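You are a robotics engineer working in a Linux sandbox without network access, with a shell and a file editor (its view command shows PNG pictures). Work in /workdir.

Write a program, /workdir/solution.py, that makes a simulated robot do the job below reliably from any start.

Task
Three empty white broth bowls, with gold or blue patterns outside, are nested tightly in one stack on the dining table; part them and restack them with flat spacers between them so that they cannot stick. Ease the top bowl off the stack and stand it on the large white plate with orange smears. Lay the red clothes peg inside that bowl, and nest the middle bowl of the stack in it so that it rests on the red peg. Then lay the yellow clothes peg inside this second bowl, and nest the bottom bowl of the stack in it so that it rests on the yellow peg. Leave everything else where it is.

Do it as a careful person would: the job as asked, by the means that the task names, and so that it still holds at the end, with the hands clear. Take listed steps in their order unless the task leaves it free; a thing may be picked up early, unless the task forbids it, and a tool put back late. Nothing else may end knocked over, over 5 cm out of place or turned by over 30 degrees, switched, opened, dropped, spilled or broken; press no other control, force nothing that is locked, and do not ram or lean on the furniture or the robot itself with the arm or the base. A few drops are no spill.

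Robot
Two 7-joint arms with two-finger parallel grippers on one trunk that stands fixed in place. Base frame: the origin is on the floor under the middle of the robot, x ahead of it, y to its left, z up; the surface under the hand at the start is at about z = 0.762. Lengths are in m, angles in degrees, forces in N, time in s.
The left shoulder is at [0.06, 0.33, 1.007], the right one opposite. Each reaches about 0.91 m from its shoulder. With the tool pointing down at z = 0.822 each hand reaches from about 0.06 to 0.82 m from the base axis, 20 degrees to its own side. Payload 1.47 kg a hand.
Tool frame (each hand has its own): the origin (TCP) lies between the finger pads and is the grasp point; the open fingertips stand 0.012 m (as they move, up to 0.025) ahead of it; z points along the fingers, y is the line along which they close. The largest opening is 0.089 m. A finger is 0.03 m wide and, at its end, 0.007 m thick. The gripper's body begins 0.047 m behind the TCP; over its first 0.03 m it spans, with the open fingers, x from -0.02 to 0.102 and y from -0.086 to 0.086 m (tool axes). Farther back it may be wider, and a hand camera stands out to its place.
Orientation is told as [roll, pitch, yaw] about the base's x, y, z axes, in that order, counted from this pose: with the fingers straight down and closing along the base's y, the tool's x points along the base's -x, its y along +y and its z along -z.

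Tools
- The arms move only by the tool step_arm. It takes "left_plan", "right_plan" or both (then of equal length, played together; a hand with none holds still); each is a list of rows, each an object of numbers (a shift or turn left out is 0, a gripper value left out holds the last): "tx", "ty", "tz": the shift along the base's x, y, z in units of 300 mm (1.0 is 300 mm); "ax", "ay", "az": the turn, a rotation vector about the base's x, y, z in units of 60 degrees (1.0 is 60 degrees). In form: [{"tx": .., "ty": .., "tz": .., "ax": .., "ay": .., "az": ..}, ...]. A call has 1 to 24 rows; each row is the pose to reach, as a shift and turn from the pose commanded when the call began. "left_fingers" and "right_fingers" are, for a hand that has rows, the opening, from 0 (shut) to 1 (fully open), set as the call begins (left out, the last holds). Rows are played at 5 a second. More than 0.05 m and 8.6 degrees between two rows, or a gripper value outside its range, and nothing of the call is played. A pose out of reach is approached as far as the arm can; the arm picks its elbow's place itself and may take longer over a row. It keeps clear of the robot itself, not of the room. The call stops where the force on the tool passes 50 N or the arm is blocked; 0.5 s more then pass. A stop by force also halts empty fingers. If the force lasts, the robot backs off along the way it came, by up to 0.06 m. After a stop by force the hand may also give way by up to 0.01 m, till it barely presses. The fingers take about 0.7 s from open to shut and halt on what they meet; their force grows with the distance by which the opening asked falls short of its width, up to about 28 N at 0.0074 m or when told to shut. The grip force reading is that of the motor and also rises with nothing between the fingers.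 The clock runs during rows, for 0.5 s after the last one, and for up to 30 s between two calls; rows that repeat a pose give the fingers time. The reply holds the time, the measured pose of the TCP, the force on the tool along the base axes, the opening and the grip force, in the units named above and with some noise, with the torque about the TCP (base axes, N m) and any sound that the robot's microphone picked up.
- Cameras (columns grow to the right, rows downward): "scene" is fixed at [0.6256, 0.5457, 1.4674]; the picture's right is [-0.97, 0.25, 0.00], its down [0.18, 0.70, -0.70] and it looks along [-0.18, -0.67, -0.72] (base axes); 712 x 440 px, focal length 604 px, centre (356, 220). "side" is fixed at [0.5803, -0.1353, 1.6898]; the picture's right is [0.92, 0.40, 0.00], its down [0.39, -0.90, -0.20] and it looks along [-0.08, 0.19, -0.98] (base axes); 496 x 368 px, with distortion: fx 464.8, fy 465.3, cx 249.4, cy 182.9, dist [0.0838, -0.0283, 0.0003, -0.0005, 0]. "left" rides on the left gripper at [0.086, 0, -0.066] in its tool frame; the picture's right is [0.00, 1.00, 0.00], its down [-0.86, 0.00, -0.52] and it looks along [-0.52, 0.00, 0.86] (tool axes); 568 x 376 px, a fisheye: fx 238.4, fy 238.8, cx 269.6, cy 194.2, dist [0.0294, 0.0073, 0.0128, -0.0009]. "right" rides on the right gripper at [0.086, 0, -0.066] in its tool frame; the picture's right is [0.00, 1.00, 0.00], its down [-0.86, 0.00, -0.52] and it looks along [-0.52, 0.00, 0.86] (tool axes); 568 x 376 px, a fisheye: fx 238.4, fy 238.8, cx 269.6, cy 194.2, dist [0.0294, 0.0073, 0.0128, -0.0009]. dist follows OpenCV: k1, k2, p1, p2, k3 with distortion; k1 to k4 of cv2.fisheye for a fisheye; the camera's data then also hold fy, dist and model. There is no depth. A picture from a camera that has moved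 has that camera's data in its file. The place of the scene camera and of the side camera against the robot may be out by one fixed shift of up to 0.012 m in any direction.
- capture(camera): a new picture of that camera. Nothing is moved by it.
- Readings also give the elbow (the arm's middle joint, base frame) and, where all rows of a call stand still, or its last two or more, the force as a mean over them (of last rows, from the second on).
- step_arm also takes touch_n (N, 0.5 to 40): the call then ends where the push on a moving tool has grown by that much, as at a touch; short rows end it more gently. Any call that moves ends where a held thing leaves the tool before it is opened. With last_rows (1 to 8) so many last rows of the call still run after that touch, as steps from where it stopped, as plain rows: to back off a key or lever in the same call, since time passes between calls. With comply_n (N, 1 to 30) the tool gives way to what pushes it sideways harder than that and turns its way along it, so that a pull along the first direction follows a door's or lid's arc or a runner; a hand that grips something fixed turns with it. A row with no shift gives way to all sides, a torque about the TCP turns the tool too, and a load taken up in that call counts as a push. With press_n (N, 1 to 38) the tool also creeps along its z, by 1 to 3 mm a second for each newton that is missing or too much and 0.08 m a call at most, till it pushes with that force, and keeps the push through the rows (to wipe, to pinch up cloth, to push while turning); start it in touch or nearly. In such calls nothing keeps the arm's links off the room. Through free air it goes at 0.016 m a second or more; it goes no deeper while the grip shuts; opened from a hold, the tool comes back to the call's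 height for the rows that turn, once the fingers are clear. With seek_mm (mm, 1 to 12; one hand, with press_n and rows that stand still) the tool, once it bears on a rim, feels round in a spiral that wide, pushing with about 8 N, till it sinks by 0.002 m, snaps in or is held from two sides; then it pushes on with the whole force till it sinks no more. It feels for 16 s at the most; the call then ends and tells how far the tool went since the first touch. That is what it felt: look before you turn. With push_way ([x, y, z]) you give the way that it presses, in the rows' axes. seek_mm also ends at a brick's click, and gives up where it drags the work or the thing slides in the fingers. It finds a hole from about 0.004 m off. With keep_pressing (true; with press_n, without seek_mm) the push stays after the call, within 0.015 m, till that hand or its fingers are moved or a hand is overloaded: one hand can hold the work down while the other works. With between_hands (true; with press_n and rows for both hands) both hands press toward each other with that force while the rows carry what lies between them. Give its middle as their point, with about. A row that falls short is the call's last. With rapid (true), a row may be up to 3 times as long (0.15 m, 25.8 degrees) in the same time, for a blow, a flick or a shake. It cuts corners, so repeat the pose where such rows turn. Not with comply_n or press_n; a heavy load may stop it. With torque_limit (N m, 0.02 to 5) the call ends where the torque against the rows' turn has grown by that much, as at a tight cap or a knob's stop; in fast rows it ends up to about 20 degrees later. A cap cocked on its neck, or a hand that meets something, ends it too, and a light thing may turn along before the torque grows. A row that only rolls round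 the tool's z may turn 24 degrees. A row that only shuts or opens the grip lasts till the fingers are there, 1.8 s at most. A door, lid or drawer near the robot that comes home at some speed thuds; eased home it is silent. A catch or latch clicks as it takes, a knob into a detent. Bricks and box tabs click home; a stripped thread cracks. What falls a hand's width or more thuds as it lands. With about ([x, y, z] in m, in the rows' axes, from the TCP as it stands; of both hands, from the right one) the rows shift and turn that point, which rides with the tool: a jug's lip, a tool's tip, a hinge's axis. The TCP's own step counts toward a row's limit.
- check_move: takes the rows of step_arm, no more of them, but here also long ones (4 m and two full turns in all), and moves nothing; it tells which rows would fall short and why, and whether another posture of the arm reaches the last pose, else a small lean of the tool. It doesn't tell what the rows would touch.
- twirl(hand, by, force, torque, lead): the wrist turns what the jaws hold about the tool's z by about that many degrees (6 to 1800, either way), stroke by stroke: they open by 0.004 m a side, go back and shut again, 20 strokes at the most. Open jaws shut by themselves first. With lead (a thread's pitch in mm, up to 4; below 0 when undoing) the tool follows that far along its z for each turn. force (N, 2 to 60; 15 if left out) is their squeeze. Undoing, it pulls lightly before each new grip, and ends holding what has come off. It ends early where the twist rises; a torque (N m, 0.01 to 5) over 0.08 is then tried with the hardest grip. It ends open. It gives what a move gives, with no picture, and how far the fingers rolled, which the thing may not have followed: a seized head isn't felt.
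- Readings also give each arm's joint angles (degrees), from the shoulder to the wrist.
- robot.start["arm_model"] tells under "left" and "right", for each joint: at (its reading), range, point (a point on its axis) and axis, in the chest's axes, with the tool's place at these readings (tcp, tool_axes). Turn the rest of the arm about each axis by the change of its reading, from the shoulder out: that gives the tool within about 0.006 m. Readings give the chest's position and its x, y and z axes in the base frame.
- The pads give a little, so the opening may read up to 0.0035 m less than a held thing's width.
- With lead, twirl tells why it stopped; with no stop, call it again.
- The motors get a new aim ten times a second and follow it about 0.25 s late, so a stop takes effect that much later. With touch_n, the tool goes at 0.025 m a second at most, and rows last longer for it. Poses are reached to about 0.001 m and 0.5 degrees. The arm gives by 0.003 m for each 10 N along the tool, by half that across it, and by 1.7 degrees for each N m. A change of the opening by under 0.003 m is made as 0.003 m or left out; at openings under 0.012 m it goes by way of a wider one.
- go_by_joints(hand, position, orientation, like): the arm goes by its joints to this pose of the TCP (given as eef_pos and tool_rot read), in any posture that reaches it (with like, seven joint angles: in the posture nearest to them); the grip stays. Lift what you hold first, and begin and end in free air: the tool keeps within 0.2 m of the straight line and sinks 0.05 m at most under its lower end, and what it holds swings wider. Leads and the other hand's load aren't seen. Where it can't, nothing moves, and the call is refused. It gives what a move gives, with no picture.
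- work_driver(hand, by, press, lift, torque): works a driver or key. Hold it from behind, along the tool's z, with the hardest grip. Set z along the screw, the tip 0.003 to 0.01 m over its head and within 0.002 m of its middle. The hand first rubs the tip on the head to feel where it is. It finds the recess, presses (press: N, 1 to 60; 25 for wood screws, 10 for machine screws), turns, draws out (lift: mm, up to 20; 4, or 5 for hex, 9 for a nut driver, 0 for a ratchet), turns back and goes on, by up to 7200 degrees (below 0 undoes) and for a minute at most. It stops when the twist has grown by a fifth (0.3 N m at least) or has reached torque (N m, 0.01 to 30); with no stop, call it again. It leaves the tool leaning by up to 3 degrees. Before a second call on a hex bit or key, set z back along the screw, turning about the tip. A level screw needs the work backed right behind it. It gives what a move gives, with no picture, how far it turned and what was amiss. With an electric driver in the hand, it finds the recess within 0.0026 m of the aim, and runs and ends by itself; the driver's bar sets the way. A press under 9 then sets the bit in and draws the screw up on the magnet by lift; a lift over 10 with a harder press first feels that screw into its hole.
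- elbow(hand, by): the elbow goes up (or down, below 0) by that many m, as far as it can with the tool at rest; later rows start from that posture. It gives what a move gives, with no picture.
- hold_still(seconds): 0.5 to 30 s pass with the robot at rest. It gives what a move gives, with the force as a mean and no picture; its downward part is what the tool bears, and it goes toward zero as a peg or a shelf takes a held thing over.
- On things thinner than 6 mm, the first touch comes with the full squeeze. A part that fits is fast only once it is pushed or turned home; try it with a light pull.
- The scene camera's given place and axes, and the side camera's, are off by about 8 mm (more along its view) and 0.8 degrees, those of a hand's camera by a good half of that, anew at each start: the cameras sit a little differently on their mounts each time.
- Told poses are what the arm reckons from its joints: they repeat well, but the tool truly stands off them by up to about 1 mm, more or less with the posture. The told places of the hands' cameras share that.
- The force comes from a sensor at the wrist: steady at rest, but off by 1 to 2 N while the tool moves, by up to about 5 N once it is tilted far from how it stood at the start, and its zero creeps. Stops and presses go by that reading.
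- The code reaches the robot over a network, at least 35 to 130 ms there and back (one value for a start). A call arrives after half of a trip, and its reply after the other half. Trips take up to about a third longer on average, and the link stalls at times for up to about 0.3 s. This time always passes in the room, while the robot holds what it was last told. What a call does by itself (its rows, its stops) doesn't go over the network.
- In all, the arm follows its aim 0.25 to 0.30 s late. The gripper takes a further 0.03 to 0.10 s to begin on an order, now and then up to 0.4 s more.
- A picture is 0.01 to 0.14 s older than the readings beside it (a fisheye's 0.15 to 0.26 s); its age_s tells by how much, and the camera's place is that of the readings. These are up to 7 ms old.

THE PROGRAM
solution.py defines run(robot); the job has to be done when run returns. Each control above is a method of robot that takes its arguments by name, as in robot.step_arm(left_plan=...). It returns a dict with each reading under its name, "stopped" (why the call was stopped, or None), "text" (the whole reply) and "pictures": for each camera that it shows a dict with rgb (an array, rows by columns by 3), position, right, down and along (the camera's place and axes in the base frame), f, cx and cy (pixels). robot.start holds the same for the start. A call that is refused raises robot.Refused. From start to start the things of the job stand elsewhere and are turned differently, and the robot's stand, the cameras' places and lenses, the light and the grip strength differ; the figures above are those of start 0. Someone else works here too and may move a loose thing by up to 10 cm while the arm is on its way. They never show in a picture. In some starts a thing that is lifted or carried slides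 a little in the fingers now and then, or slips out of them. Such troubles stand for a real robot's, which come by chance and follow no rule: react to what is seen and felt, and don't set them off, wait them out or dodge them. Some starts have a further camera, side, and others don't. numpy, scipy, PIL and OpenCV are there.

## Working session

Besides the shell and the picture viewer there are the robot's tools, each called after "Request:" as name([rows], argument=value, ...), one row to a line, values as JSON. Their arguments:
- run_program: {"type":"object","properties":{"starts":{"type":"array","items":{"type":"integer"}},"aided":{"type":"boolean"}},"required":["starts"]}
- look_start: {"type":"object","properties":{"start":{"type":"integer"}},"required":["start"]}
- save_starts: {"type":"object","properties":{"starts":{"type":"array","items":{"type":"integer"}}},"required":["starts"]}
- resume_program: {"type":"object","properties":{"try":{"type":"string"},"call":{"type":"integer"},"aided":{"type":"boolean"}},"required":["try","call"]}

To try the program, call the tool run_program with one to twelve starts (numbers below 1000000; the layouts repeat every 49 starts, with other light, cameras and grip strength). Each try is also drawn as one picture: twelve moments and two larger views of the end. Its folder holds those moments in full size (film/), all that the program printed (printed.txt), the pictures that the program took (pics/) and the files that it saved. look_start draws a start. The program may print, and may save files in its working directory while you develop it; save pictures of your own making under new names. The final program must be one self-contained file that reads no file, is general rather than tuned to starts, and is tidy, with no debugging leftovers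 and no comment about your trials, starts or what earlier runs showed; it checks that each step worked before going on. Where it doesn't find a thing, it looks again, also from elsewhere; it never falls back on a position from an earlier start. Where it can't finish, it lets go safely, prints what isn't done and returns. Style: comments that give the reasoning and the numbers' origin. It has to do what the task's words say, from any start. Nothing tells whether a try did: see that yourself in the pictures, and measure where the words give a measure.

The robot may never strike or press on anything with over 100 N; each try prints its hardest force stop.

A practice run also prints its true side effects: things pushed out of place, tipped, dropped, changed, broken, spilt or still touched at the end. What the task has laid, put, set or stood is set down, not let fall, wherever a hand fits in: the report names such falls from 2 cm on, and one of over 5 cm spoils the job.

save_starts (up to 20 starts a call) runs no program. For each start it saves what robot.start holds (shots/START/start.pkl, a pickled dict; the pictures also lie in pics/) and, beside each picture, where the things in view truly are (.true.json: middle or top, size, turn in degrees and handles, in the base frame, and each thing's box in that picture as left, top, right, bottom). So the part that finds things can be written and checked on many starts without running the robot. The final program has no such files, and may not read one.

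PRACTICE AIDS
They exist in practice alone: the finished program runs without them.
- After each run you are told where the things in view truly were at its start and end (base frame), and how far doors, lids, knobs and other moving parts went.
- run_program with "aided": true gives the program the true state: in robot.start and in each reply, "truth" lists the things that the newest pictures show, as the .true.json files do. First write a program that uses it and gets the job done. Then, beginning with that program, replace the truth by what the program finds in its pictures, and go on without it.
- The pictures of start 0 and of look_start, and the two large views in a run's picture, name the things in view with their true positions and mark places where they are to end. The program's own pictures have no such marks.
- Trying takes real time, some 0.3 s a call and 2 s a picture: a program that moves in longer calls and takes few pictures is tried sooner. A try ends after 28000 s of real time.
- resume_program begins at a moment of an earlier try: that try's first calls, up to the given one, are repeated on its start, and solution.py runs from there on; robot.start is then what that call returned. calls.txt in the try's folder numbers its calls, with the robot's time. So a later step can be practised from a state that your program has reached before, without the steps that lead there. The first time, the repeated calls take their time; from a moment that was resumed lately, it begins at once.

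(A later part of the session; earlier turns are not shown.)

Request:
run_program(starts=[1012,1013,1014,1015,1016,1017,1018,1019,1020,1021,1022,1023])

```text
start 1012: the program ran to its end; ended at 610 s after 366 calls; force stops 0; side effects: none; picture: runs/030_start1012/film.png
truly, at the start (base frame, m): broth bowl middle [0.59, -0.12, 0.821], turned -90.0 degrees; plate middle [0.61, 0.105, 0.771], turned -90.0 degrees; clothes peg middle [0.873, 0.22, 0.766], turned -133.0 degrees; broth bowl middle [0.59, -0.12, 0.81], turned -90.0 degrees; clothes peg middle [0.48, 0.01, 0.766], turned -90.0 degrees; broth bowl middle [0.59, -0.12, 0.798], turned -90.0 degrees; remote power button middle [0.586, -0.28, 0.781], slid to -0.0 (shut 0.0, open 0.002); remote channel button middle [0.605, -0.316, 0.781], slid to -0.0 (shut 0.0, open 0.002); remote number one button middle [0.62, -0.348, 0.781], slid to -0.0 (shut 0.0, open 0.002); remote control middle [0.615, -0.335, 0.77], turned 28.0 degrees; remote number two button middle [0.63, -0.367, 0.781], slid to -0.0 (shut 0.0, open 0.002); mug middle [0.753, 0.207, 0.815], turned -80.0 degrees; remote number three button middle [0.639, -0.386, 0.781], slid to -0.0 (shut 0.0, open 0.002)
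truly, at the end (base frame, m): broth bowl middle [0.608, 0.102, 0.802], turned -126.0 degrees; plate middle [0.61, 0.105, 0.771], turned -90.0 degrees; clothes peg middle [0.609, 0.099, 0.783], turned -150.0 degrees; broth bowl middle [0.608, 0.104, 0.825], turned -90.0 degrees; clothes peg middle [0.608, 0.103, 0.807], turned -77.0 degrees; broth bowl middle [0.609, 0.108, 0.847], turned -93.0 degrees; remote channel button middle [0.605, -0.316, 0.781], slid to -0.0 (shut 0.0, open 0.002); remote number one button middle [0.62, -0.348, 0.781], slid to -0.0 (shut 0.0, open 0.002); remote power button middle [0.586, -0.28, 0.781], slid to -0.0 (shut 0.0, open 0.002); remote number two button middle [0.63, -0.367, 0.781], slid to -0.0 (shut 0.0, open 0.002); remote number three button middle [0.639, -0.386, 0.781], slid to -0.0 (shut 0.0, open 0.002); remote control middle [0.615, -0.335, 0.77], turned 28.0 degrees; mug middle [0.753, 0.207, 0.815], turned -80.0 degrees
truly, parts that move: remote power button slides from 0 (shut) to 2 (open) mm: -0 at the start, -0 to -0 on the way, -0 at the end; remote channel button slides from 0 (shut) to 2 (open) mm: -0 at the start, -0 to -0 on the way, -0 at the end; remote number one button slides from 0 (shut) to 2 (open) mm: -0 at the start, -0 to -0 on the way, -0 at the end; remote number two button slides from 0 (shut) to 2 (open) mm: -0 at the start, -0 to -0 on the way, -0 at the end; remote number three button slides from 0 (shut) to 2 (open) mm: -0 at the start, -0 to -0 on the way, -0 at the end
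Done: the three bowls stand on the plate with a peg between each pair.

start 1013: the program ran to its end; ended at 515 s after 314 calls; force stops 0; side effects: none; picture: runs/030_start1013/film.png
truly, at the start (base frame, m): broth bowl middle [0.59, -0.07, 0.821], turned -90.0 degrees; plate middle [0.61, 0.155, 0.771], turned -90.0 degrees; clothes peg middle [0.609, 0.289, 0.766], turned 83.0 degrees; broth bowl middle [0.59, -0.07, 0.81], turned -90.0 degrees; clothes peg middle [0.48, 0.06, 0.766], turned -90.0 degrees; broth bowl middle [0.59, -0.07, 0.798], turned -90.0 degrees; remote power button middle [0.586, -0.23, 0.781], slid to -0.0 (shut 0.0, open 0.002); remote channel button middle [0.605, -0.266, 0.781], slid to -0.0 (shut 0.0, open 0.002); remote number one button middle [0.62, -0.298, 0.781], slid to -0.0 (shut 0.0, open 0.002); remote control middle [0.615, -0.285, 0.77], turned 28.0 degrees; remote number two button middle [0.63, -0.317, 0.781], slid to -0.0 (shut 0.0, open 0.002); remote number three button middle [0.639, -0.336, 0.781], slid to -0.0 (shut 0.0, open 0.002); mug middle [0.753, 0.257, 0.815], turned -80.0 degrees
truly, at the end (base frame, m): broth bowl middle [0.611, 0.155, 0.802], turned -91.0 degrees; plate middle [0.61, 0.155, 0.771], turned -90.0 degrees; clothes peg middle [0.612, 0.154, 0.784], turned 107.0 degrees; broth bowl middle [0.612, 0.156, 0.824], turned -89.0 degrees; clothes peg middle [0.611, 0.157, 0.806], turned -107.0 degrees; broth bowl middle [0.612, 0.159, 0.846], turned -89.0 degrees; remote number one button middle [0.62, -0.298, 0.781], slid to -0.0 (shut 0.0, open 0.002); remote number two button middle [0.63, -0.317, 0.781], slid to -0.0 (shut 0.0, open 0.002); remote number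 three button middle [0.639, -0.336, 0.781], slid to -0.0 (shut 0.0, open 0.002); remote channel button middle [0.605, -0.266, 0.781], slid to -0.0 (shut 0.0, open 0.002); remote power button middle [0.586, -0.23, 0.781], slid to -0.0 (shut 0.0, open 0.002); remote control middle [0.615, -0.285, 0.77], turned 28.0 degrees; mug middle [0.753, 0.257, 0.815], turned -80.0 degrees
truly, parts that move: remote power button slides from 0 (shut) to 2 (open) mm: -0 at the start, -0 to -0 on the way, -0 at the end; remote channel button slides from 0 (shut) to 2 (open) mm: -0 at the start, -0 to -0 on the way, -0 at the end; remote number one button slides from 0 (shut) to 2 (open) mm: -0 at the start, -0 to -0 on the way, -0 at the end; remote number two button slides from 0 (shut) to 2 (open) mm: -0 at the start, -0 to -0 on the way, -0 at the end; remote number three button slides from 0 (shut) to 2 (open) mm: -0 at the start, -0 to -0 on the way, -0 at the end
Done: the three bowls stand on the plate with a peg between each pair.

start 1014: the program ran to its end; ended at 430 s after 280 calls; force stops 0; side effects: none; picture: runs/030_start1014/film.png
truly, at the start (base frame, m): broth bowl middle [0.59, -0.12, 0.821], turned -90.0 degrees; plate middle [0.61, 0.105, 0.771], turned -90.0 degrees; clothes peg middle [0.764, 0.092, 0.766], turned -34.0 degrees; broth bowl middle [0.59, -0.12, 0.81], turned -90.0 degrees; clothes peg middle [0.476, 0.039, 0.766], turned -25.0 degrees; broth bowl middle [0.59, -0.12, 0.798], turned -90.0 degrees; remote power button middle [0.586, -0.28, 0.781], slid to -0.0 (shut 0.0, open 0.002); remote channel button middle [0.605, -0.316, 0.781], slid to -0.0 (shut 0.0, open 0.002); remote number one button middle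 [0.62, -0.348, 0.781], slid to -0.0 (shut 0.0, open 0.002); remote control middle [0.615, -0.335, 0.77], turned 28.0 degrees; remote number two button middle [0.63, -0.367, 0.781], slid to -0.0 (shut 0.0, open 0.002); remote number three button middle [0.639, -0.386, 0.781], slid to -0.0 (shut 0.0, open 0.002); mug middle [0.753, 0.207, 0.815], turned -80.0 degrees; saucer middle [0.735, -0.035, 0.771], turned -90.0 degrees
truly, at the end (base frame, m): broth bowl middle [0.61, 0.104, 0.802], turned -91.0 degrees; plate middle [0.61, 0.105, 0.771], turned -90.0 degrees; clothes peg middle [0.611, 0.105, 0.784], turned -65.0 degrees; broth bowl middle [0.612, 0.104, 0.825], turned -85.0 degrees; clothes peg middle [0.611, 0.101, 0.805], turned -26.0 degrees; broth bowl middle [0.611, 0.102, 0.846], turned -85.0 degrees; remote channel button middle [0.605, -0.316, 0.781], slid to -0.0 (shut 0.0, open 0.002); remote number one button middle [0.62, -0.348, 0.781], slid to -0.0 (shut 0.0, open 0.002); remote power button middle [0.586, -0.28, 0.781], slid to -0.0 (shut 0.0, open 0.002); remote number two button middle [0.63, -0.367, 0.781], slid to -0.0 (shut 0.0, open 0.002); remote number three button middle [0.639, -0.386, 0.781], slid to -0.0 (shut 0.0, open 0.002); remote control middle [0.615, -0.335, 0.77], turned 28.0 degrees; mug middle [0.753, 0.207, 0.815], turned -80.0 degrees
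truly, parts that move: remote power button slides from 0 (shut) to 2 (open) mm: -0 at the start, -0 to -0 on the way, -0 at the end; remote channel button slides from 0 (shut) to 2 (open) mm: -0 at the start, -0 to -0 on the way, -0 at the end; remote number one button slides from 0 (shut) to 2 (open) mm: -0 at the start, -0 to -0 on the way, -0 at the end; remote number two button slides from 0 (shut) to 2 (open) mm: -0 at the start, -0 to -0 on the way, -0 at the end; remote number three button slides from 0 (shut) to 2 (open) mm: -0 at the start, -0 to -0 on the way, -0 at the end
Done: the three bowls stand on the plate with a peg between each pair.

start 1015: the program ran to its end; ended at 565 s after 340 calls; force stops 0; side effects: none; picture: runs/030_start1015/film.png
truly, at the start (base frame, m): broth bowl middle [0.59, -0.12, 0.821], turned -90.0 degrees; plate middle [0.61, 0.105, 0.771], turned -90.0 degrees; clothes peg middle [0.872, 0.234, 0.766], turned -4.0 degrees; broth bowl middle [0.59, -0.12, 0.81], turned -90.0 degrees; clothes peg middle [0.475, -0.011, 0.766], turned -6.0 degrees; broth bowl middle [0.59, -0.12, 0.798], turned -90.0 degrees; remote power button middle [0.586, -0.28, 0.781], slid to -0.0 (shut 0.0, open 0.002); remote channel button middle [0.605, -0.316, 0.781], slid to -0.0 (shut 0.0, open 0.002); remote control middle [0.615, -0.335, 0.77], turned 28.0 degrees; remote number one button middle [0.62, -0.348, 0.781], slid to -0.0 (shut 0.0, open 0.002); remote number two button middle [0.63, -0.367, 0.781], slid to -0.0 (shut 0.0, open 0.002); remote number three button middle [0.639, -0.386, 0.781], slid to -0.0 (shut 0.0, open 0.002); mug middle [0.753, 0.207, 0.815], turned -80.0 degrees; saucer middle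 [0.735, -0.035, 0.771], turned -90.0 degrees; teaspoon middle [0.78, -0.119, 0.765], turned -20.0 degrees
truly, at the end (base frame, m): broth bowl middle [0.611, 0.105, 0.802], turned -90.0 degrees; plate middle [0.61, 0.105, 0.771], turned -90.0 degrees; clothes peg middle [0.612, 0.105, 0.783], turned 54.0 degrees; broth bowl middle [0.611, 0.105, 0.824], turned -89.0 degrees; clothes peg middle [0.611, 0.101, 0.804], turned -3.0 degrees; broth bowl middle [0.611, 0.102, 0.845], turned -87.0 degrees; remote channel button middle [0.605, -0.316, 0.781], slid to -0.0 (shut 0.0, open 0.002); remote number one button middle [0.62, -0.348, 0.781], slid to -0.0 (shut 0.0, open 0.002); remote power button middle [0.586, -0.28, 0.781], slid to -0.0 (shut 0.0, open 0.002); remote number two button middle [0.63, -0.367, 0.781], slid to -0.0 (shut 0.0, open 0.002); remote number three button middle [0.639, -0.386, 0.781], slid to -0.0 (shut 0.0, open 0.002); remote control middle [0.615, -0.335, 0.77], turned 28.0 degrees; mug middle [0.753, 0.207, 0.815], turned -80.0 degrees
truly, parts that move: remote power button slides from 0 (shut) to 2 (open) mm: -0 at the start, -0 to -0 on the way, -0 at the end; remote channel button slides from 0 (shut) to 2 (open) mm: -0 at the start, -0 to -0 on the way, -0 at the end; remote number one button slides from 0 (shut) to 2 (open) mm: -0 at the start, -0 to -0 on the way, -0 at the end; remote number two button slides from 0 (shut) to 2 (open) mm: -0 at the start, -0 to -0 on the way, -0 at the end; remote number three button slides from 0 (shut) to 2 (open) mm: -0 at the start, -0 to -0 on the way, -0 at the end
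Done: the three bowls stand on the plate with a peg between each pair.

start 1016: the program ran to its end; ended at 439 s after 282 calls; force stops 0; side effects: none; picture: runs/030_start1016/film.png
truly, at the start (base frame, m): broth bowl middle [0.54, -0.07, 0.821], turned -90.0 degrees; plate middle [0.56, 0.155, 0.771], turned -90.0 degrees; clothes peg middle [0.763, 0.139, 0.766], turned 141.0 degrees; broth bowl middle [0.54, -0.07, 0.81], turned -90.0 degrees; clothes peg middle [0.43, 0.06, 0.766], turned -90.0 degrees; broth bowl middle [0.54, -0.07, 0.798], turned -90.0 degrees; remote power button middle [0.536, -0.23, 0.781], slid to -0.0 (shut 0.0, open 0.002); remote channel button middle [0.555, -0.266, 0.781], slid to -0.0 (shut 0.0, open 0.002); remote control middle [0.565, -0.285, 0.77], turned 28.0 degrees; remote number one button middle [0.57, -0.298, 0.781], slid to -0.0 (shut 0.0, open 0.002); remote number two button middle [0.58, -0.317, 0.781], slid to -0.0 (shut 0.0, open 0.002); remote number three button middle [0.589, -0.336, 0.781], slid to -0.0 (shut 0.0, open 0.002); saucer middle [0.685, 0.015, 0.771], turned -90.0 degrees; mug middle [0.703, 0.257, 0.815], turned -80.0 degrees; teaspoon middle [0.73, -0.069, 0.765], turned -20.0 degrees
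truly, at the end (base frame, m): broth bowl middle [0.562, 0.155, 0.802], turned -90.0 degrees; plate middle [0.56, 0.155, 0.771], turned -90.0 degrees; clothes peg middle [0.562, 0.152, 0.782], turned 156.0 degrees; broth bowl middle [0.561, 0.153, 0.823], turned -90.0 degrees; clothes peg middle [0.563, 0.153, 0.803], turned -63.0 degrees; broth bowl middle [0.563, 0.157, 0.844], turned -92.0 degrees; remote number two button middle [0.58, -0.317, 0.781], slid to -0.0 (shut 0.0, open 0.002); remote number three button middle [0.589, -0.336, 0.781], slid to -0.0 (shut 0.0, open 0.002); remote number one button middle [0.57, -0.298, 0.781], slid to -0.0 (shut 0.0, open 0.002); remote channel button middle [0.555, -0.266, 0.781], slid to -0.0 (shut 0.0, open 0.002); remote control middle [0.565, -0.285, 0.77], turned 28.0 degrees; remote power button middle [0.536, -0.23, 0.781], slid to -0.0 (shut 0.0, open 0.002); mug middle [0.703, 0.257, 0.815], turned -80.0 degrees
truly, parts that move: remote power button slides from 0 (shut) to 2 (open) mm: -0 at the start, -0 to -0 on the way, -0 at the end; remote channel button slides from 0 (shut) to 2 (open) mm: -0 at the start, -0 to -0 on the way, -0 at the end; remote number one button slides from 0 (shut) to 2 (open) mm: -0 at the start, -0 to -0 on the way, -0 at the end; remote number two button slides from 0 (shut) to 2 (open) mm: -0 at the start, -0 to -0 on the way, -0 at the end; remote number three button slides from 0 (shut) to 2 (open) mm: -0 at the start, -0 to -0 on the way, -0 at the end
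Done: the three bowls stand on the plate with a peg between each pair.

start 1017: the program ran to its end; ended at 484 s after 312 calls; force stops 0; side effects: none; picture: runs/030_start1017/film.png
truly, at the start (base frame, m): broth bowl middle [0.49, -0.12, 0.821], turned -90.0 degrees; plate middle [0.51, 0.105, 0.771], turned -90.0 degrees; clothes peg middle [0.729, 0.163, 0.766], turned 176.0 degrees; broth bowl middle [0.49, -0.12, 0.81], turned -90.0 degrees; clothes peg middle [0.38, 0.01, 0.766], turned -90.0 degrees; broth bowl middle [0.49, -0.12, 0.798], turned -90.0 degrees; remote power button middle [0.486, -0.28, 0.781], slid to -0.0 (shut 0.0, open 0.002); remote channel button middle [0.505, -0.316, 0.781], slid to -0.0 (shut 0.0, open 0.002); remote number one button middle [0.52, -0.348, 0.781], slid to -0.0 (shut 0.0, open 0.002); remote control middle [0.515, -0.335, 0.77], turned 28.0 degrees; remote number two button middle [0.53, -0.367, 0.781], slid to -0.0 (shut 0.0, open 0.002); remote number three button middle [0.539, -0.385, 0.781], slid to -0.0 (shut 0.0, open 0.002); saucer middle [0.635, -0.035, 0.771], turned -90.0 degrees; mug middle [0.653, 0.207, 0.815], turned -80.0 degrees; teaspoon middle [0.68, -0.119, 0.765], turned -20.0 degrees
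truly, at the end (base frame, m): broth bowl middle [0.51, 0.106, 0.802], turned -90.0 degrees; plate middle [0.51, 0.105, 0.771], turned -90.0 degrees; clothes peg middle [0.511, 0.103, 0.782], turned -175.0 degrees; broth bowl middle [0.511, 0.105, 0.823], turned -53.0 degrees; clothes peg middle [0.51, 0.105, 0.803], turned -134.0 degrees; broth bowl middle [0.509, 0.109, 0.844], turned -89.0 degrees; remote number one button middle [0.52, -0.348, 0.781], slid to -0.0 (shut 0.0, open 0.002); remote number two button middle [0.53, -0.367, 0.781], slid to -0.0 (shut 0.0, open 0.002); remote number three button middle [0.539, -0.385, 0.781], slid to -0.0 (shut 0.0, open 0.002); remote channel button middle [0.505, -0.316, 0.781], slid to -0.0 (shut 0.0, open 0.002); remote control middle [0.515, -0.335, 0.77], turned 28.0 degrees; remote power button middle [0.486, -0.28, 0.781], slid to -0.0 (shut 0.0, open 0.002); mug middle [0.653, 0.207, 0.815], turned -80.0 degrees; teaspoon middle [0.68, -0.119, 0.765], turned -20.0 degrees
truly, parts that move: remote power button slides from 0 (shut) to 2 (open) mm: -0 at the start, -0 to -0 on the way, -0 at the end; remote channel button slides from 0 (shut) to 2 (open) mm: -0 at the start, -0 to -0 on the way, -0 at the end; remote number one button slides from 0 (shut) to 2 (open) mm: -0 at the start, -0 to -0 on the way, -0 at the end; remote number two button slides from 0 (shut) to 2 (open) mm: -0 at the start, -0 to -0 on the way, -0 at the end; remote number three button slides from 0 (shut) to 2 (open) mm: -0 at the start, -0 to -0 on the way, -0 at the end
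Done: the three bowls stand on the plate with a peg between each pair.

start 1018: the program ran to its end; ended at 614 s after 365 calls; force stops 0; side effects: none; picture: runs/030_start1018/film.png
truly, at the start (base frame, m): broth bowl middle [0.59, -0.07, 0.821], turned -90.0 degrees; plate middle [0.61, 0.155, 0.771], turned -90.0 degrees; clothes peg middle [0.886, 0.247, 0.766], turned -51.0 degrees; broth bowl middle [0.59, -0.07, 0.81], turned -90.0 degrees; clothes peg middle [0.48, 0.06, 0.766], turned -90.0 degrees; broth bowl middle [0.59, -0.07, 0.798], turned -90.0 degrees; remote channel button middle [0.605, -0.266, 0.781], slid to -0.0 (shut 0.0, open 0.002); remote control middle [0.615, -0.285, 0.77], turned 28.0 degrees; remote number two button middle [0.63, -0.317, 0.781], slid to -0.0 (shut 0.0, open 0.002)
truly, at the end (base frame, m): broth bowl middle [0.611, 0.154, 0.802], turned -91.0 degrees; plate middle [0.61, 0.155, 0.771], turned -90.0 degrees; clothes peg middle [0.612, 0.154, 0.784], turned -74.0 degrees; broth bowl middle [0.612, 0.156, 0.824], turned -90.0 degrees; clothes peg middle [0.612, 0.157, 0.806], turned -137.0 degrees; broth bowl middle [0.613, 0.16, 0.847], turned -91.0 degrees; remote number one button middle [0.62, -0.298, 0.781], slid to -0.0 (shut 0.0, open 0.002); remote number two button middle [0.63, -0.317, 0.781], slid to -0.0 (shut 0.0, open 0.002); remote number three button middle [0.639, -0.336, 0.781], slid to -0.0 (shut 0.0, open 0.002); remote channel button middle [0.605, -0.266, 0.781], slid to -0.0 (shut 0.0, open 0.002); remote control middle [0.615, -0.285, 0.77], turned 28.0 degrees; mug middle [0.753, 0.257, 0.815], turned -80.0 degrees
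truly, parts that move: remote channel button slides from 0 (shut) to 2 (open) mm: -0 at the start, -0 to -0 on the way, -0 at the end; remote number two button slides from 0 (shut) to 2 (open) mm: -0 at the start, -0 to -0 on the way, -0 at the end; remote number one button slides from 0 (shut) to 2 (open) mm: -0 at the start, -0 to -0 on the way, -0 at the end; remote number three button slides from 0 (shut) to 2 (open) mm: -0 at the start, -0 to -0 on the way, -0 at the end; remote power button slides from 0 (shut) to 2 (open) mm: -0 at the start, -0 to -0 on the way, -0 at the end
Done: the three bowls stand on the plate with a peg between each pair.

start 1019: the program ran to its end; ended at 669 s after 391 calls; force stops 0; side effects: none; picture: runs/030_start1019/film.png
truly, at the start (base frame, m): broth bowl middle [0.59, -0.07, 0.821], turned -90.0 degrees; plate middle [0.61, 0.155, 0.771], turned -90.0 degrees; clothes peg middle [0.858, 0.249, 0.766], turned 37.0 degrees; broth bowl middle [0.59, -0.07, 0.81], turned -90.0 degrees; clothes peg middle [0.48, 0.06, 0.766], turned -90.0 degrees; broth bowl middle [0.59, -0.07, 0.798], turned -90.0 degrees; remote power button middle [0.586, -0.23, 0.781], slid to -0.0 (shut 0.0, open 0.002); mug middle [0.753, 0.257, 0.815], turned -80.0 degrees; remote channel button middle [0.605, -0.266, 0.781], slid to -0.0 (shut 0.0, open 0.002); remote control middle [0.615, -0.285, 0.77], turned 28.0 degrees; remote number one button middle [0.62, -0.298, 0.781], slid to -0.0 (shut 0.0, open 0.002); remote number two button middle [0.63, -0.317, 0.781], slid to -0.0 (shut 0.0, open 0.002); remote number three button middle [0.639, -0.336, 0.781], slid to -0.0 (shut 0.0, open 0.002); saucer middle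 [0.735, 0.015, 0.771], turned -90.0 degrees; teaspoon middle [0.78, -0.069, 0.765], turned -20.0 degrees
truly, at the end (base frame, m): broth bowl middle [0.611, 0.156, 0.802], turned -91.0 degrees; plate middle [0.61, 0.155, 0.771], turned -90.0 degrees; clothes peg middle [0.611, 0.155, 0.784], turned 73.0 degrees; broth bowl middle [0.612, 0.158, 0.824], turned -91.0 degrees; clothes peg middle [0.612, 0.16, 0.806], turned -94.0 degrees; broth bowl middle [0.612, 0.161, 0.846], turned -85.0 degrees; remote number one button middle [0.62, -0.298, 0.781], slid to -0.0 (shut 0.0, open 0.002); remote number two button middle [0.63, -0.317, 0.781], slid to -0.0 (shut 0.0, open 0.002); remote number three button middle [0.639, -0.336, 0.781], slid to -0.0 (shut 0.0, open 0.002); remote channel button middle [0.605, -0.266, 0.781], slid to -0.0 (shut 0.0, open 0.002); remote power button middle [0.586, -0.23, 0.781], slid to -0.0 (shut 0.0, open 0.002); remote control middle [0.615, -0.285, 0.77], turned 28.0 degrees; mug middle [0.753, 0.257, 0.815], turned -80.0 degrees
truly, parts that move: remote power button slides from 0 (shut) to 2 (open) mm: -0 at the start, -0 to -0 on the way, -0 at the end; remote channel button slides from 0 (shut) to 2 (open) mm: -0 at the start, -0 to -0 on the way, -0 at the end; remote number one button slides from 0 (shut) to 2 (open) mm: -0 at the start, -0 to -0 on the way, -0 at the end; remote number two button slides from 0 (shut) to 2 (open) mm: -0 at the start, -0 to -0 on the way, -0 at the end; remote number three button slides from 0 (shut) to 2 (open) mm: -0 at the start, -0 to -0 on the way, -0 at the end
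Done: the three bowls stand on the plate with a peg between each pair.

start 1020: the program ran to its end; ended at 500 s after 316 calls; force stops 0; side effects: none; picture: runs/030_start1020/film.png
truly, at the start (base frame, m): broth bowl middle [0.59, -0.12, 0.821], turned -90.0 degrees; plate middle [0.61, 0.105, 0.771], turned -90.0 degrees; clothes peg middle [0.918, 0.247, 0.766], turned 72.0 degrees; broth bowl middle [0.59, -0.12, 0.81], turned -90.0 degrees; clothes peg middle [0.474, -0.06, 0.766], turned 32.0 degrees; broth bowl middle [0.59, -0.12, 0.798], turned -90.0 degrees; remote power button middle [0.586, -0.28, 0.781], slid to -0.0 (shut 0.0, open 0.002); remote channel button middle [0.605, -0.316, 0.781], slid to -0.0 (shut 0.0, open 0.002); remote control middle [0.615, -0.335, 0.77], turned 28.0 degrees; remote number one button middle [0.62, -0.348, 0.781], slid to -0.0 (shut 0.0, open 0.002); remote number two button middle [0.63, -0.367, 0.781], slid to -0.0 (shut 0.0, open 0.002); remote number three button middle [0.639, -0.386, 0.781], slid to -0.0 (shut 0.0, open 0.002); saucer middle [0.735, -0.035, 0.771], turned -90.0 degrees
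truly, at the end (base frame, m): broth bowl middle [0.614, 0.106, 0.802], turned -93.0 degrees; plate middle [0.61, 0.105, 0.771], turned -90.0 degrees; clothes peg middle [0.616, 0.103, 0.782], turned 33.0 degrees; broth bowl middle [0.614, 0.104, 0.823], turned -94.0 degrees; clothes peg middle [0.613, 0.105, 0.803], turned 32.0 degrees; broth bowl middle [0.612, 0.108, 0.844], turned -94.0 degrees; remote channel button middle [0.605, -0.316, 0.781], slid to -0.0 (shut 0.0, open 0.002); remote number one button middle [0.62, -0.348, 0.781], slid to -0.0 (shut 0.0, open 0.002); remote power button middle [0.586, -0.28, 0.781], slid to -0.0 (shut 0.0, open 0.002); remote number two button middle [0.63, -0.367, 0.781], slid to -0.0 (shut 0.0, open 0.002); remote number three button middle [0.639, -0.386, 0.781], slid to -0.0 (shut 0.0, open 0.002); remote control middle [0.615, -0.335, 0.77], turned 28.0 degrees; mug middle [0.753, 0.207, 0.815], turned -80.0 degrees
truly, parts that move: remote power button slides from 0 (shut) to 2 (open) mm: -0 at the start, -0 to -0 on the way, -0 at the end; remote channel button slides from 0 (shut) to 2 (open) mm: -0 at the start, -0 to -0 on the way, -0 at the end; remote number one button slides from 0 (shut) to 2 (open) mm: -0 at the start, -0 to -0 on the way, -0 at the end; remote number two button slides from 0 (shut) to 2 (open) mm: -0 at the start, -0 to -0 on the way, -0 at the end; remote number three button slides from 0 (shut) to 2 (open) mm: -0 at the start, -0 to -0 on the way, -0 at the end
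Done: the three bowls stand on the plate with a peg between each pair.

start 1021: the program ran to its end; ended at 426 s after 280 calls; force stops 0; side effects: none; picture: runs/030_start1021/film.png
truly, at the start (base frame, m): broth bowl middle [0.54, -0.12, 0.821], turned -90.0 degrees; plate middle [0.56, 0.105, 0.771], turned -90.0 degrees; clothes peg middle [0.624, 0.272, 0.766], turned 11.0 degrees; broth bowl middle [0.54, -0.12, 0.81], turned -90.0 degrees; clothes peg middle [0.429, -0.057, 0.766], turned 163.0 degrees; broth bowl middle [0.54, -0.12, 0.798], turned -90.0 degrees; remote power button middle [0.536, -0.28, 0.781], slid to -0.0 (shut 0.0, open 0.002); remote channel button middle [0.555, -0.316, 0.781], slid to -0.0 (shut 0.0, open 0.002); remote control middle [0.565, -0.335, 0.77], turned 28.0 degrees; remote number one button middle [0.57, -0.348, 0.781], slid to -0.0 (shut 0.0, open 0.002); remote number two button middle [0.58, -0.367, 0.781], slid to -0.0 (shut 0.0, open 0.002); remote number three button middle [0.589, -0.386, 0.781], slid to -0.0 (shut 0.0, open 0.002); saucer middle [0.685, -0.035, 0.771], turned -90.0 degrees; teaspoon middle [0.73, -0.119, 0.765], turned -20.0 degrees; mug middle [0.703, 0.207, 0.815], turned -80.0 degrees
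truly, at the end (base frame, m): broth bowl middle [0.561, 0.105, 0.802], turned -91.0 degrees; plate middle [0.56, 0.105, 0.771], turned -90.0 degrees; clothes peg middle [0.562, 0.102, 0.782], turned 17.0 degrees; broth bowl middle [0.563, 0.104, 0.823], turned -54.0 degrees; clothes peg middle [0.561, 0.103, 0.802], turned -126.0 degrees; broth bowl middle [0.561, 0.108, 0.843], turned -92.0 degrees; remote number one button middle [0.57, -0.348, 0.781], slid to -0.0 (shut 0.0, open 0.002); remote channel button middle [0.555, -0.316, 0.781], slid to -0.0 (shut 0.0, open 0.002); remote number two button middle [0.58, -0.367, 0.781], slid to -0.0 (shut 0.0, open 0.002); remote number three button middle [0.589, -0.386, 0.781], slid to -0.0 (shut 0.0, open 0.002); remote power button middle [0.536, -0.28, 0.781], slid to -0.0 (shut 0.0, open 0.002); remote control middle [0.565, -0.335, 0.77], turned 28.0 degrees; mug middle [0.703, 0.207, 0.815], turned -80.0 degrees
truly, parts that move: remote power button slides from 0 (shut) to 2 (open) mm: -0 at the start, -0 to -0 on the way, -0 at the end; remote channel button slides from 0 (shut) to 2 (open) mm: -0 at the start, -0 to -0 on the way, -0 at the end; remote number one button slides from 0 (shut) to 2 (open) mm: -0 at the start, -0 to -0 on the way, -0 at the end; remote number two button slides from 0 (shut) to 2 (open) mm: -0 at the start, -0 to -0 on the way, -0 at the end; remote number three button slides from 0 (shut) to 2 (open) mm: -0 at the start, -0 to -0 on the way, -0 at the end
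Done: the three bowls stand on the plate with a peg between each pair.

start 1022: the program ran to its end; ended at 488 s after 312 calls; force stops 0; side effects: none; picture: runs/030_start1022/film.png
truly, at the start (base frame, m): broth bowl middle [0.59, -0.12, 0.821], turned -90.0 degrees; plate middle [0.61, 0.105, 0.771], turned -90.0 degrees; clothes peg middle [0.75, 0.1, 0.766], turned -90.0 degrees; broth bowl middle [0.59, -0.12, 0.81], turned -90.0 degrees; clothes peg middle [0.491, 0.062, 0.766], turned 178.0 degrees; broth bowl middle [0.59, -0.12, 0.798], turned -90.0 degrees; remote power button middle [0.586, -0.28, 0.781], slid to -0.0 (shut 0.0, open 0.002); remote channel button middle [0.605, -0.316, 0.781], slid to -0.0 (shut 0.0, open 0.002); remote number one button middle [0.62, -0.348, 0.781], slid to -0.0 (shut 0.0, open 0.002); remote control middle [0.615, -0.335, 0.77], turned 28.0 degrees; remote number two button middle [0.63, -0.367, 0.781], slid to -0.0 (shut 0.0, open 0.002); remote number three button middle [0.639, -0.386, 0.781], slid to -0.0 (shut 0.0, open 0.002); mug middle [0.753, 0.207, 0.815], turned -80.0 degrees
truly, at the end (base frame, m): broth bowl middle [0.611, 0.104, 0.802], turned -91.0 degrees; plate middle [0.61, 0.105, 0.771], turned -90.0 degrees; clothes peg middle [0.612, 0.106, 0.783], turned -91.0 degrees; broth bowl middle [0.612, 0.104, 0.824], turned -88.0 degrees; clothes peg middle [0.61, 0.102, 0.804], turned 165.0 degrees; broth bowl middle [0.613, 0.102, 0.845], turned -87.0 degrees; remote channel button middle [0.605, -0.316, 0.781], slid to -0.0 (shut 0.0, open 0.002); remote number one button middle [0.62, -0.348, 0.781], slid to -0.0 (shut 0.0, open 0.002); remote power button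 middle [0.586, -0.28, 0.781], slid to -0.0 (shut 0.0, open 0.002); remote number two button middle [0.63, -0.367, 0.781], slid to -0.0 (shut 0.0, open 0.002); remote number three button middle [0.639, -0.386, 0.781], slid to -0.0 (shut 0.0, open 0.002); remote control middle [0.615, -0.335, 0.77], turned 28.0 degrees; mug middle [0.753, 0.207, 0.815], turned -80.0 degrees
truly, parts that move: remote power button slides from 0 (shut) to 2 (open) mm: -0 at the start, -0 to -0 on the way, -0 at the end; remote channel button slides from 0 (shut) to 2 (open) mm: -0 at the start, -0 to -0 on the way, -0 at the end; remote number one button slides from 0 (shut) to 2 (open) mm: -0 at the start, -0 to -0 on the way, -0 at the end; remote number two button slides from 0 (shut) to 2 (open) mm: -0 at the start, -0 to -0 on the way, -0 at the end; remote number three button slides from 0 (shut) to 2 (open) mm: -0 at the start, -0 to -0 on the way, -0 at the end
Done: the three bowls stand on the plate with a peg between each pair.

start 1023: the program ran to its end; ended at 606 s after 364 calls; force stops 0; side effects: none; picture: runs/030_start1023/film.png
truly, at the start (base frame, m): broth bowl middle [0.59, -0.12, 0.821], turned -90.0 degrees; plate middle [0.61, 0.105, 0.771], turned -90.0 degrees; clothes peg middle [0.88, 0.187, 0.766], turned 38.0 degrees; broth bowl middle [0.59, -0.12, 0.81], turned -90.0 degrees; clothes peg middle [0.471, -0.051, 0.766], turned 148.0 degrees; broth bowl middle [0.59, -0.12, 0.798], turned -90.0 degrees; remote power button middle [0.586, -0.28, 0.781], slid to -0.0 (shut 0.0, open 0.002); remote channel button middle [0.605, -0.316, 0.781], slid to -0.0 (shut 0.0, open 0.002); remote control middle [0.615, -0.335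, 0.77], turned 28.0 degrees; remote number one button middle [0.62, -0.348, 0.781], slid to -0.0 (shut 0.0, open 0.002); remote number two button middle [0.63, -0.367, 0.781], slid to -0.0 (shut 0.0, open 0.002); remote number three button middle [0.639, -0.386, 0.781], slid to -0.0 (shut 0.0, open 0.002); mug middle [0.753, 0.207, 0.815], turned -80.0 degrees; saucer middle [0.735, -0.035, 0.771], turned -90.0 degrees; teaspoon middle [0.78, -0.119, 0.765], turned -20.0 degrees
truly, at the end (base frame, m): broth bowl middle [0.61, 0.105, 0.802], turned -89.0 degrees; plate middle [0.61, 0.105, 0.771], turned -90.0 degrees; clothes peg middle [0.612, 0.102, 0.782], turned 31.0 degrees; broth bowl middle [0.612, 0.104, 0.823], turned -88.0 degrees; clothes peg middle [0.611, 0.104, 0.803], turned 54.0 degrees; broth bowl middle [0.609, 0.107, 0.844], turned -88.0 degrees; remote channel button middle [0.605, -0.316, 0.781], slid to -0.0 (shut 0.0, open 0.002); remote number one button middle [0.62, -0.348, 0.781], slid to -0.0 (shut 0.0, open 0.002); remote power button middle [0.586, -0.28, 0.781], slid to -0.0 (shut 0.0, open 0.002); remote number two button middle [0.63, -0.367, 0.781], slid to -0.0 (shut 0.0, open 0.002); remote number three button middle [0.639, -0.386, 0.781], slid to -0.0 (shut 0.0, open 0.002); remote control middle [0.615, -0.335, 0.77], turned 28.0 degrees; mug middle [0.753, 0.207, 0.815], turned -80.0 degrees
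truly, parts that move: remote power button slides from 0 (shut) to 2 (open) mm: -0 at the start, -0 to -0 on the way, -0 at the end; remote channel button slides from 0 (shut) to 2 (open) mm: -0 at the start, -0 to -0 on the way, -0 at the end; remote number one button slides from 0 (shut) to 2 (open) mm: -0 at the start, -0 to -0 on the way, -0 at the end; remote number two button slides from 0 (shut) to 2 (open) mm: -0 at the start, -0 to -0 on the way, -0 at the end; remote number three button slides from 0 (shut) to 2 (open) mm: -0 at the start, -0 to -0 on the way, -0 at the end
Done: the three bowls stand on the plate with a peg between each pair.
```

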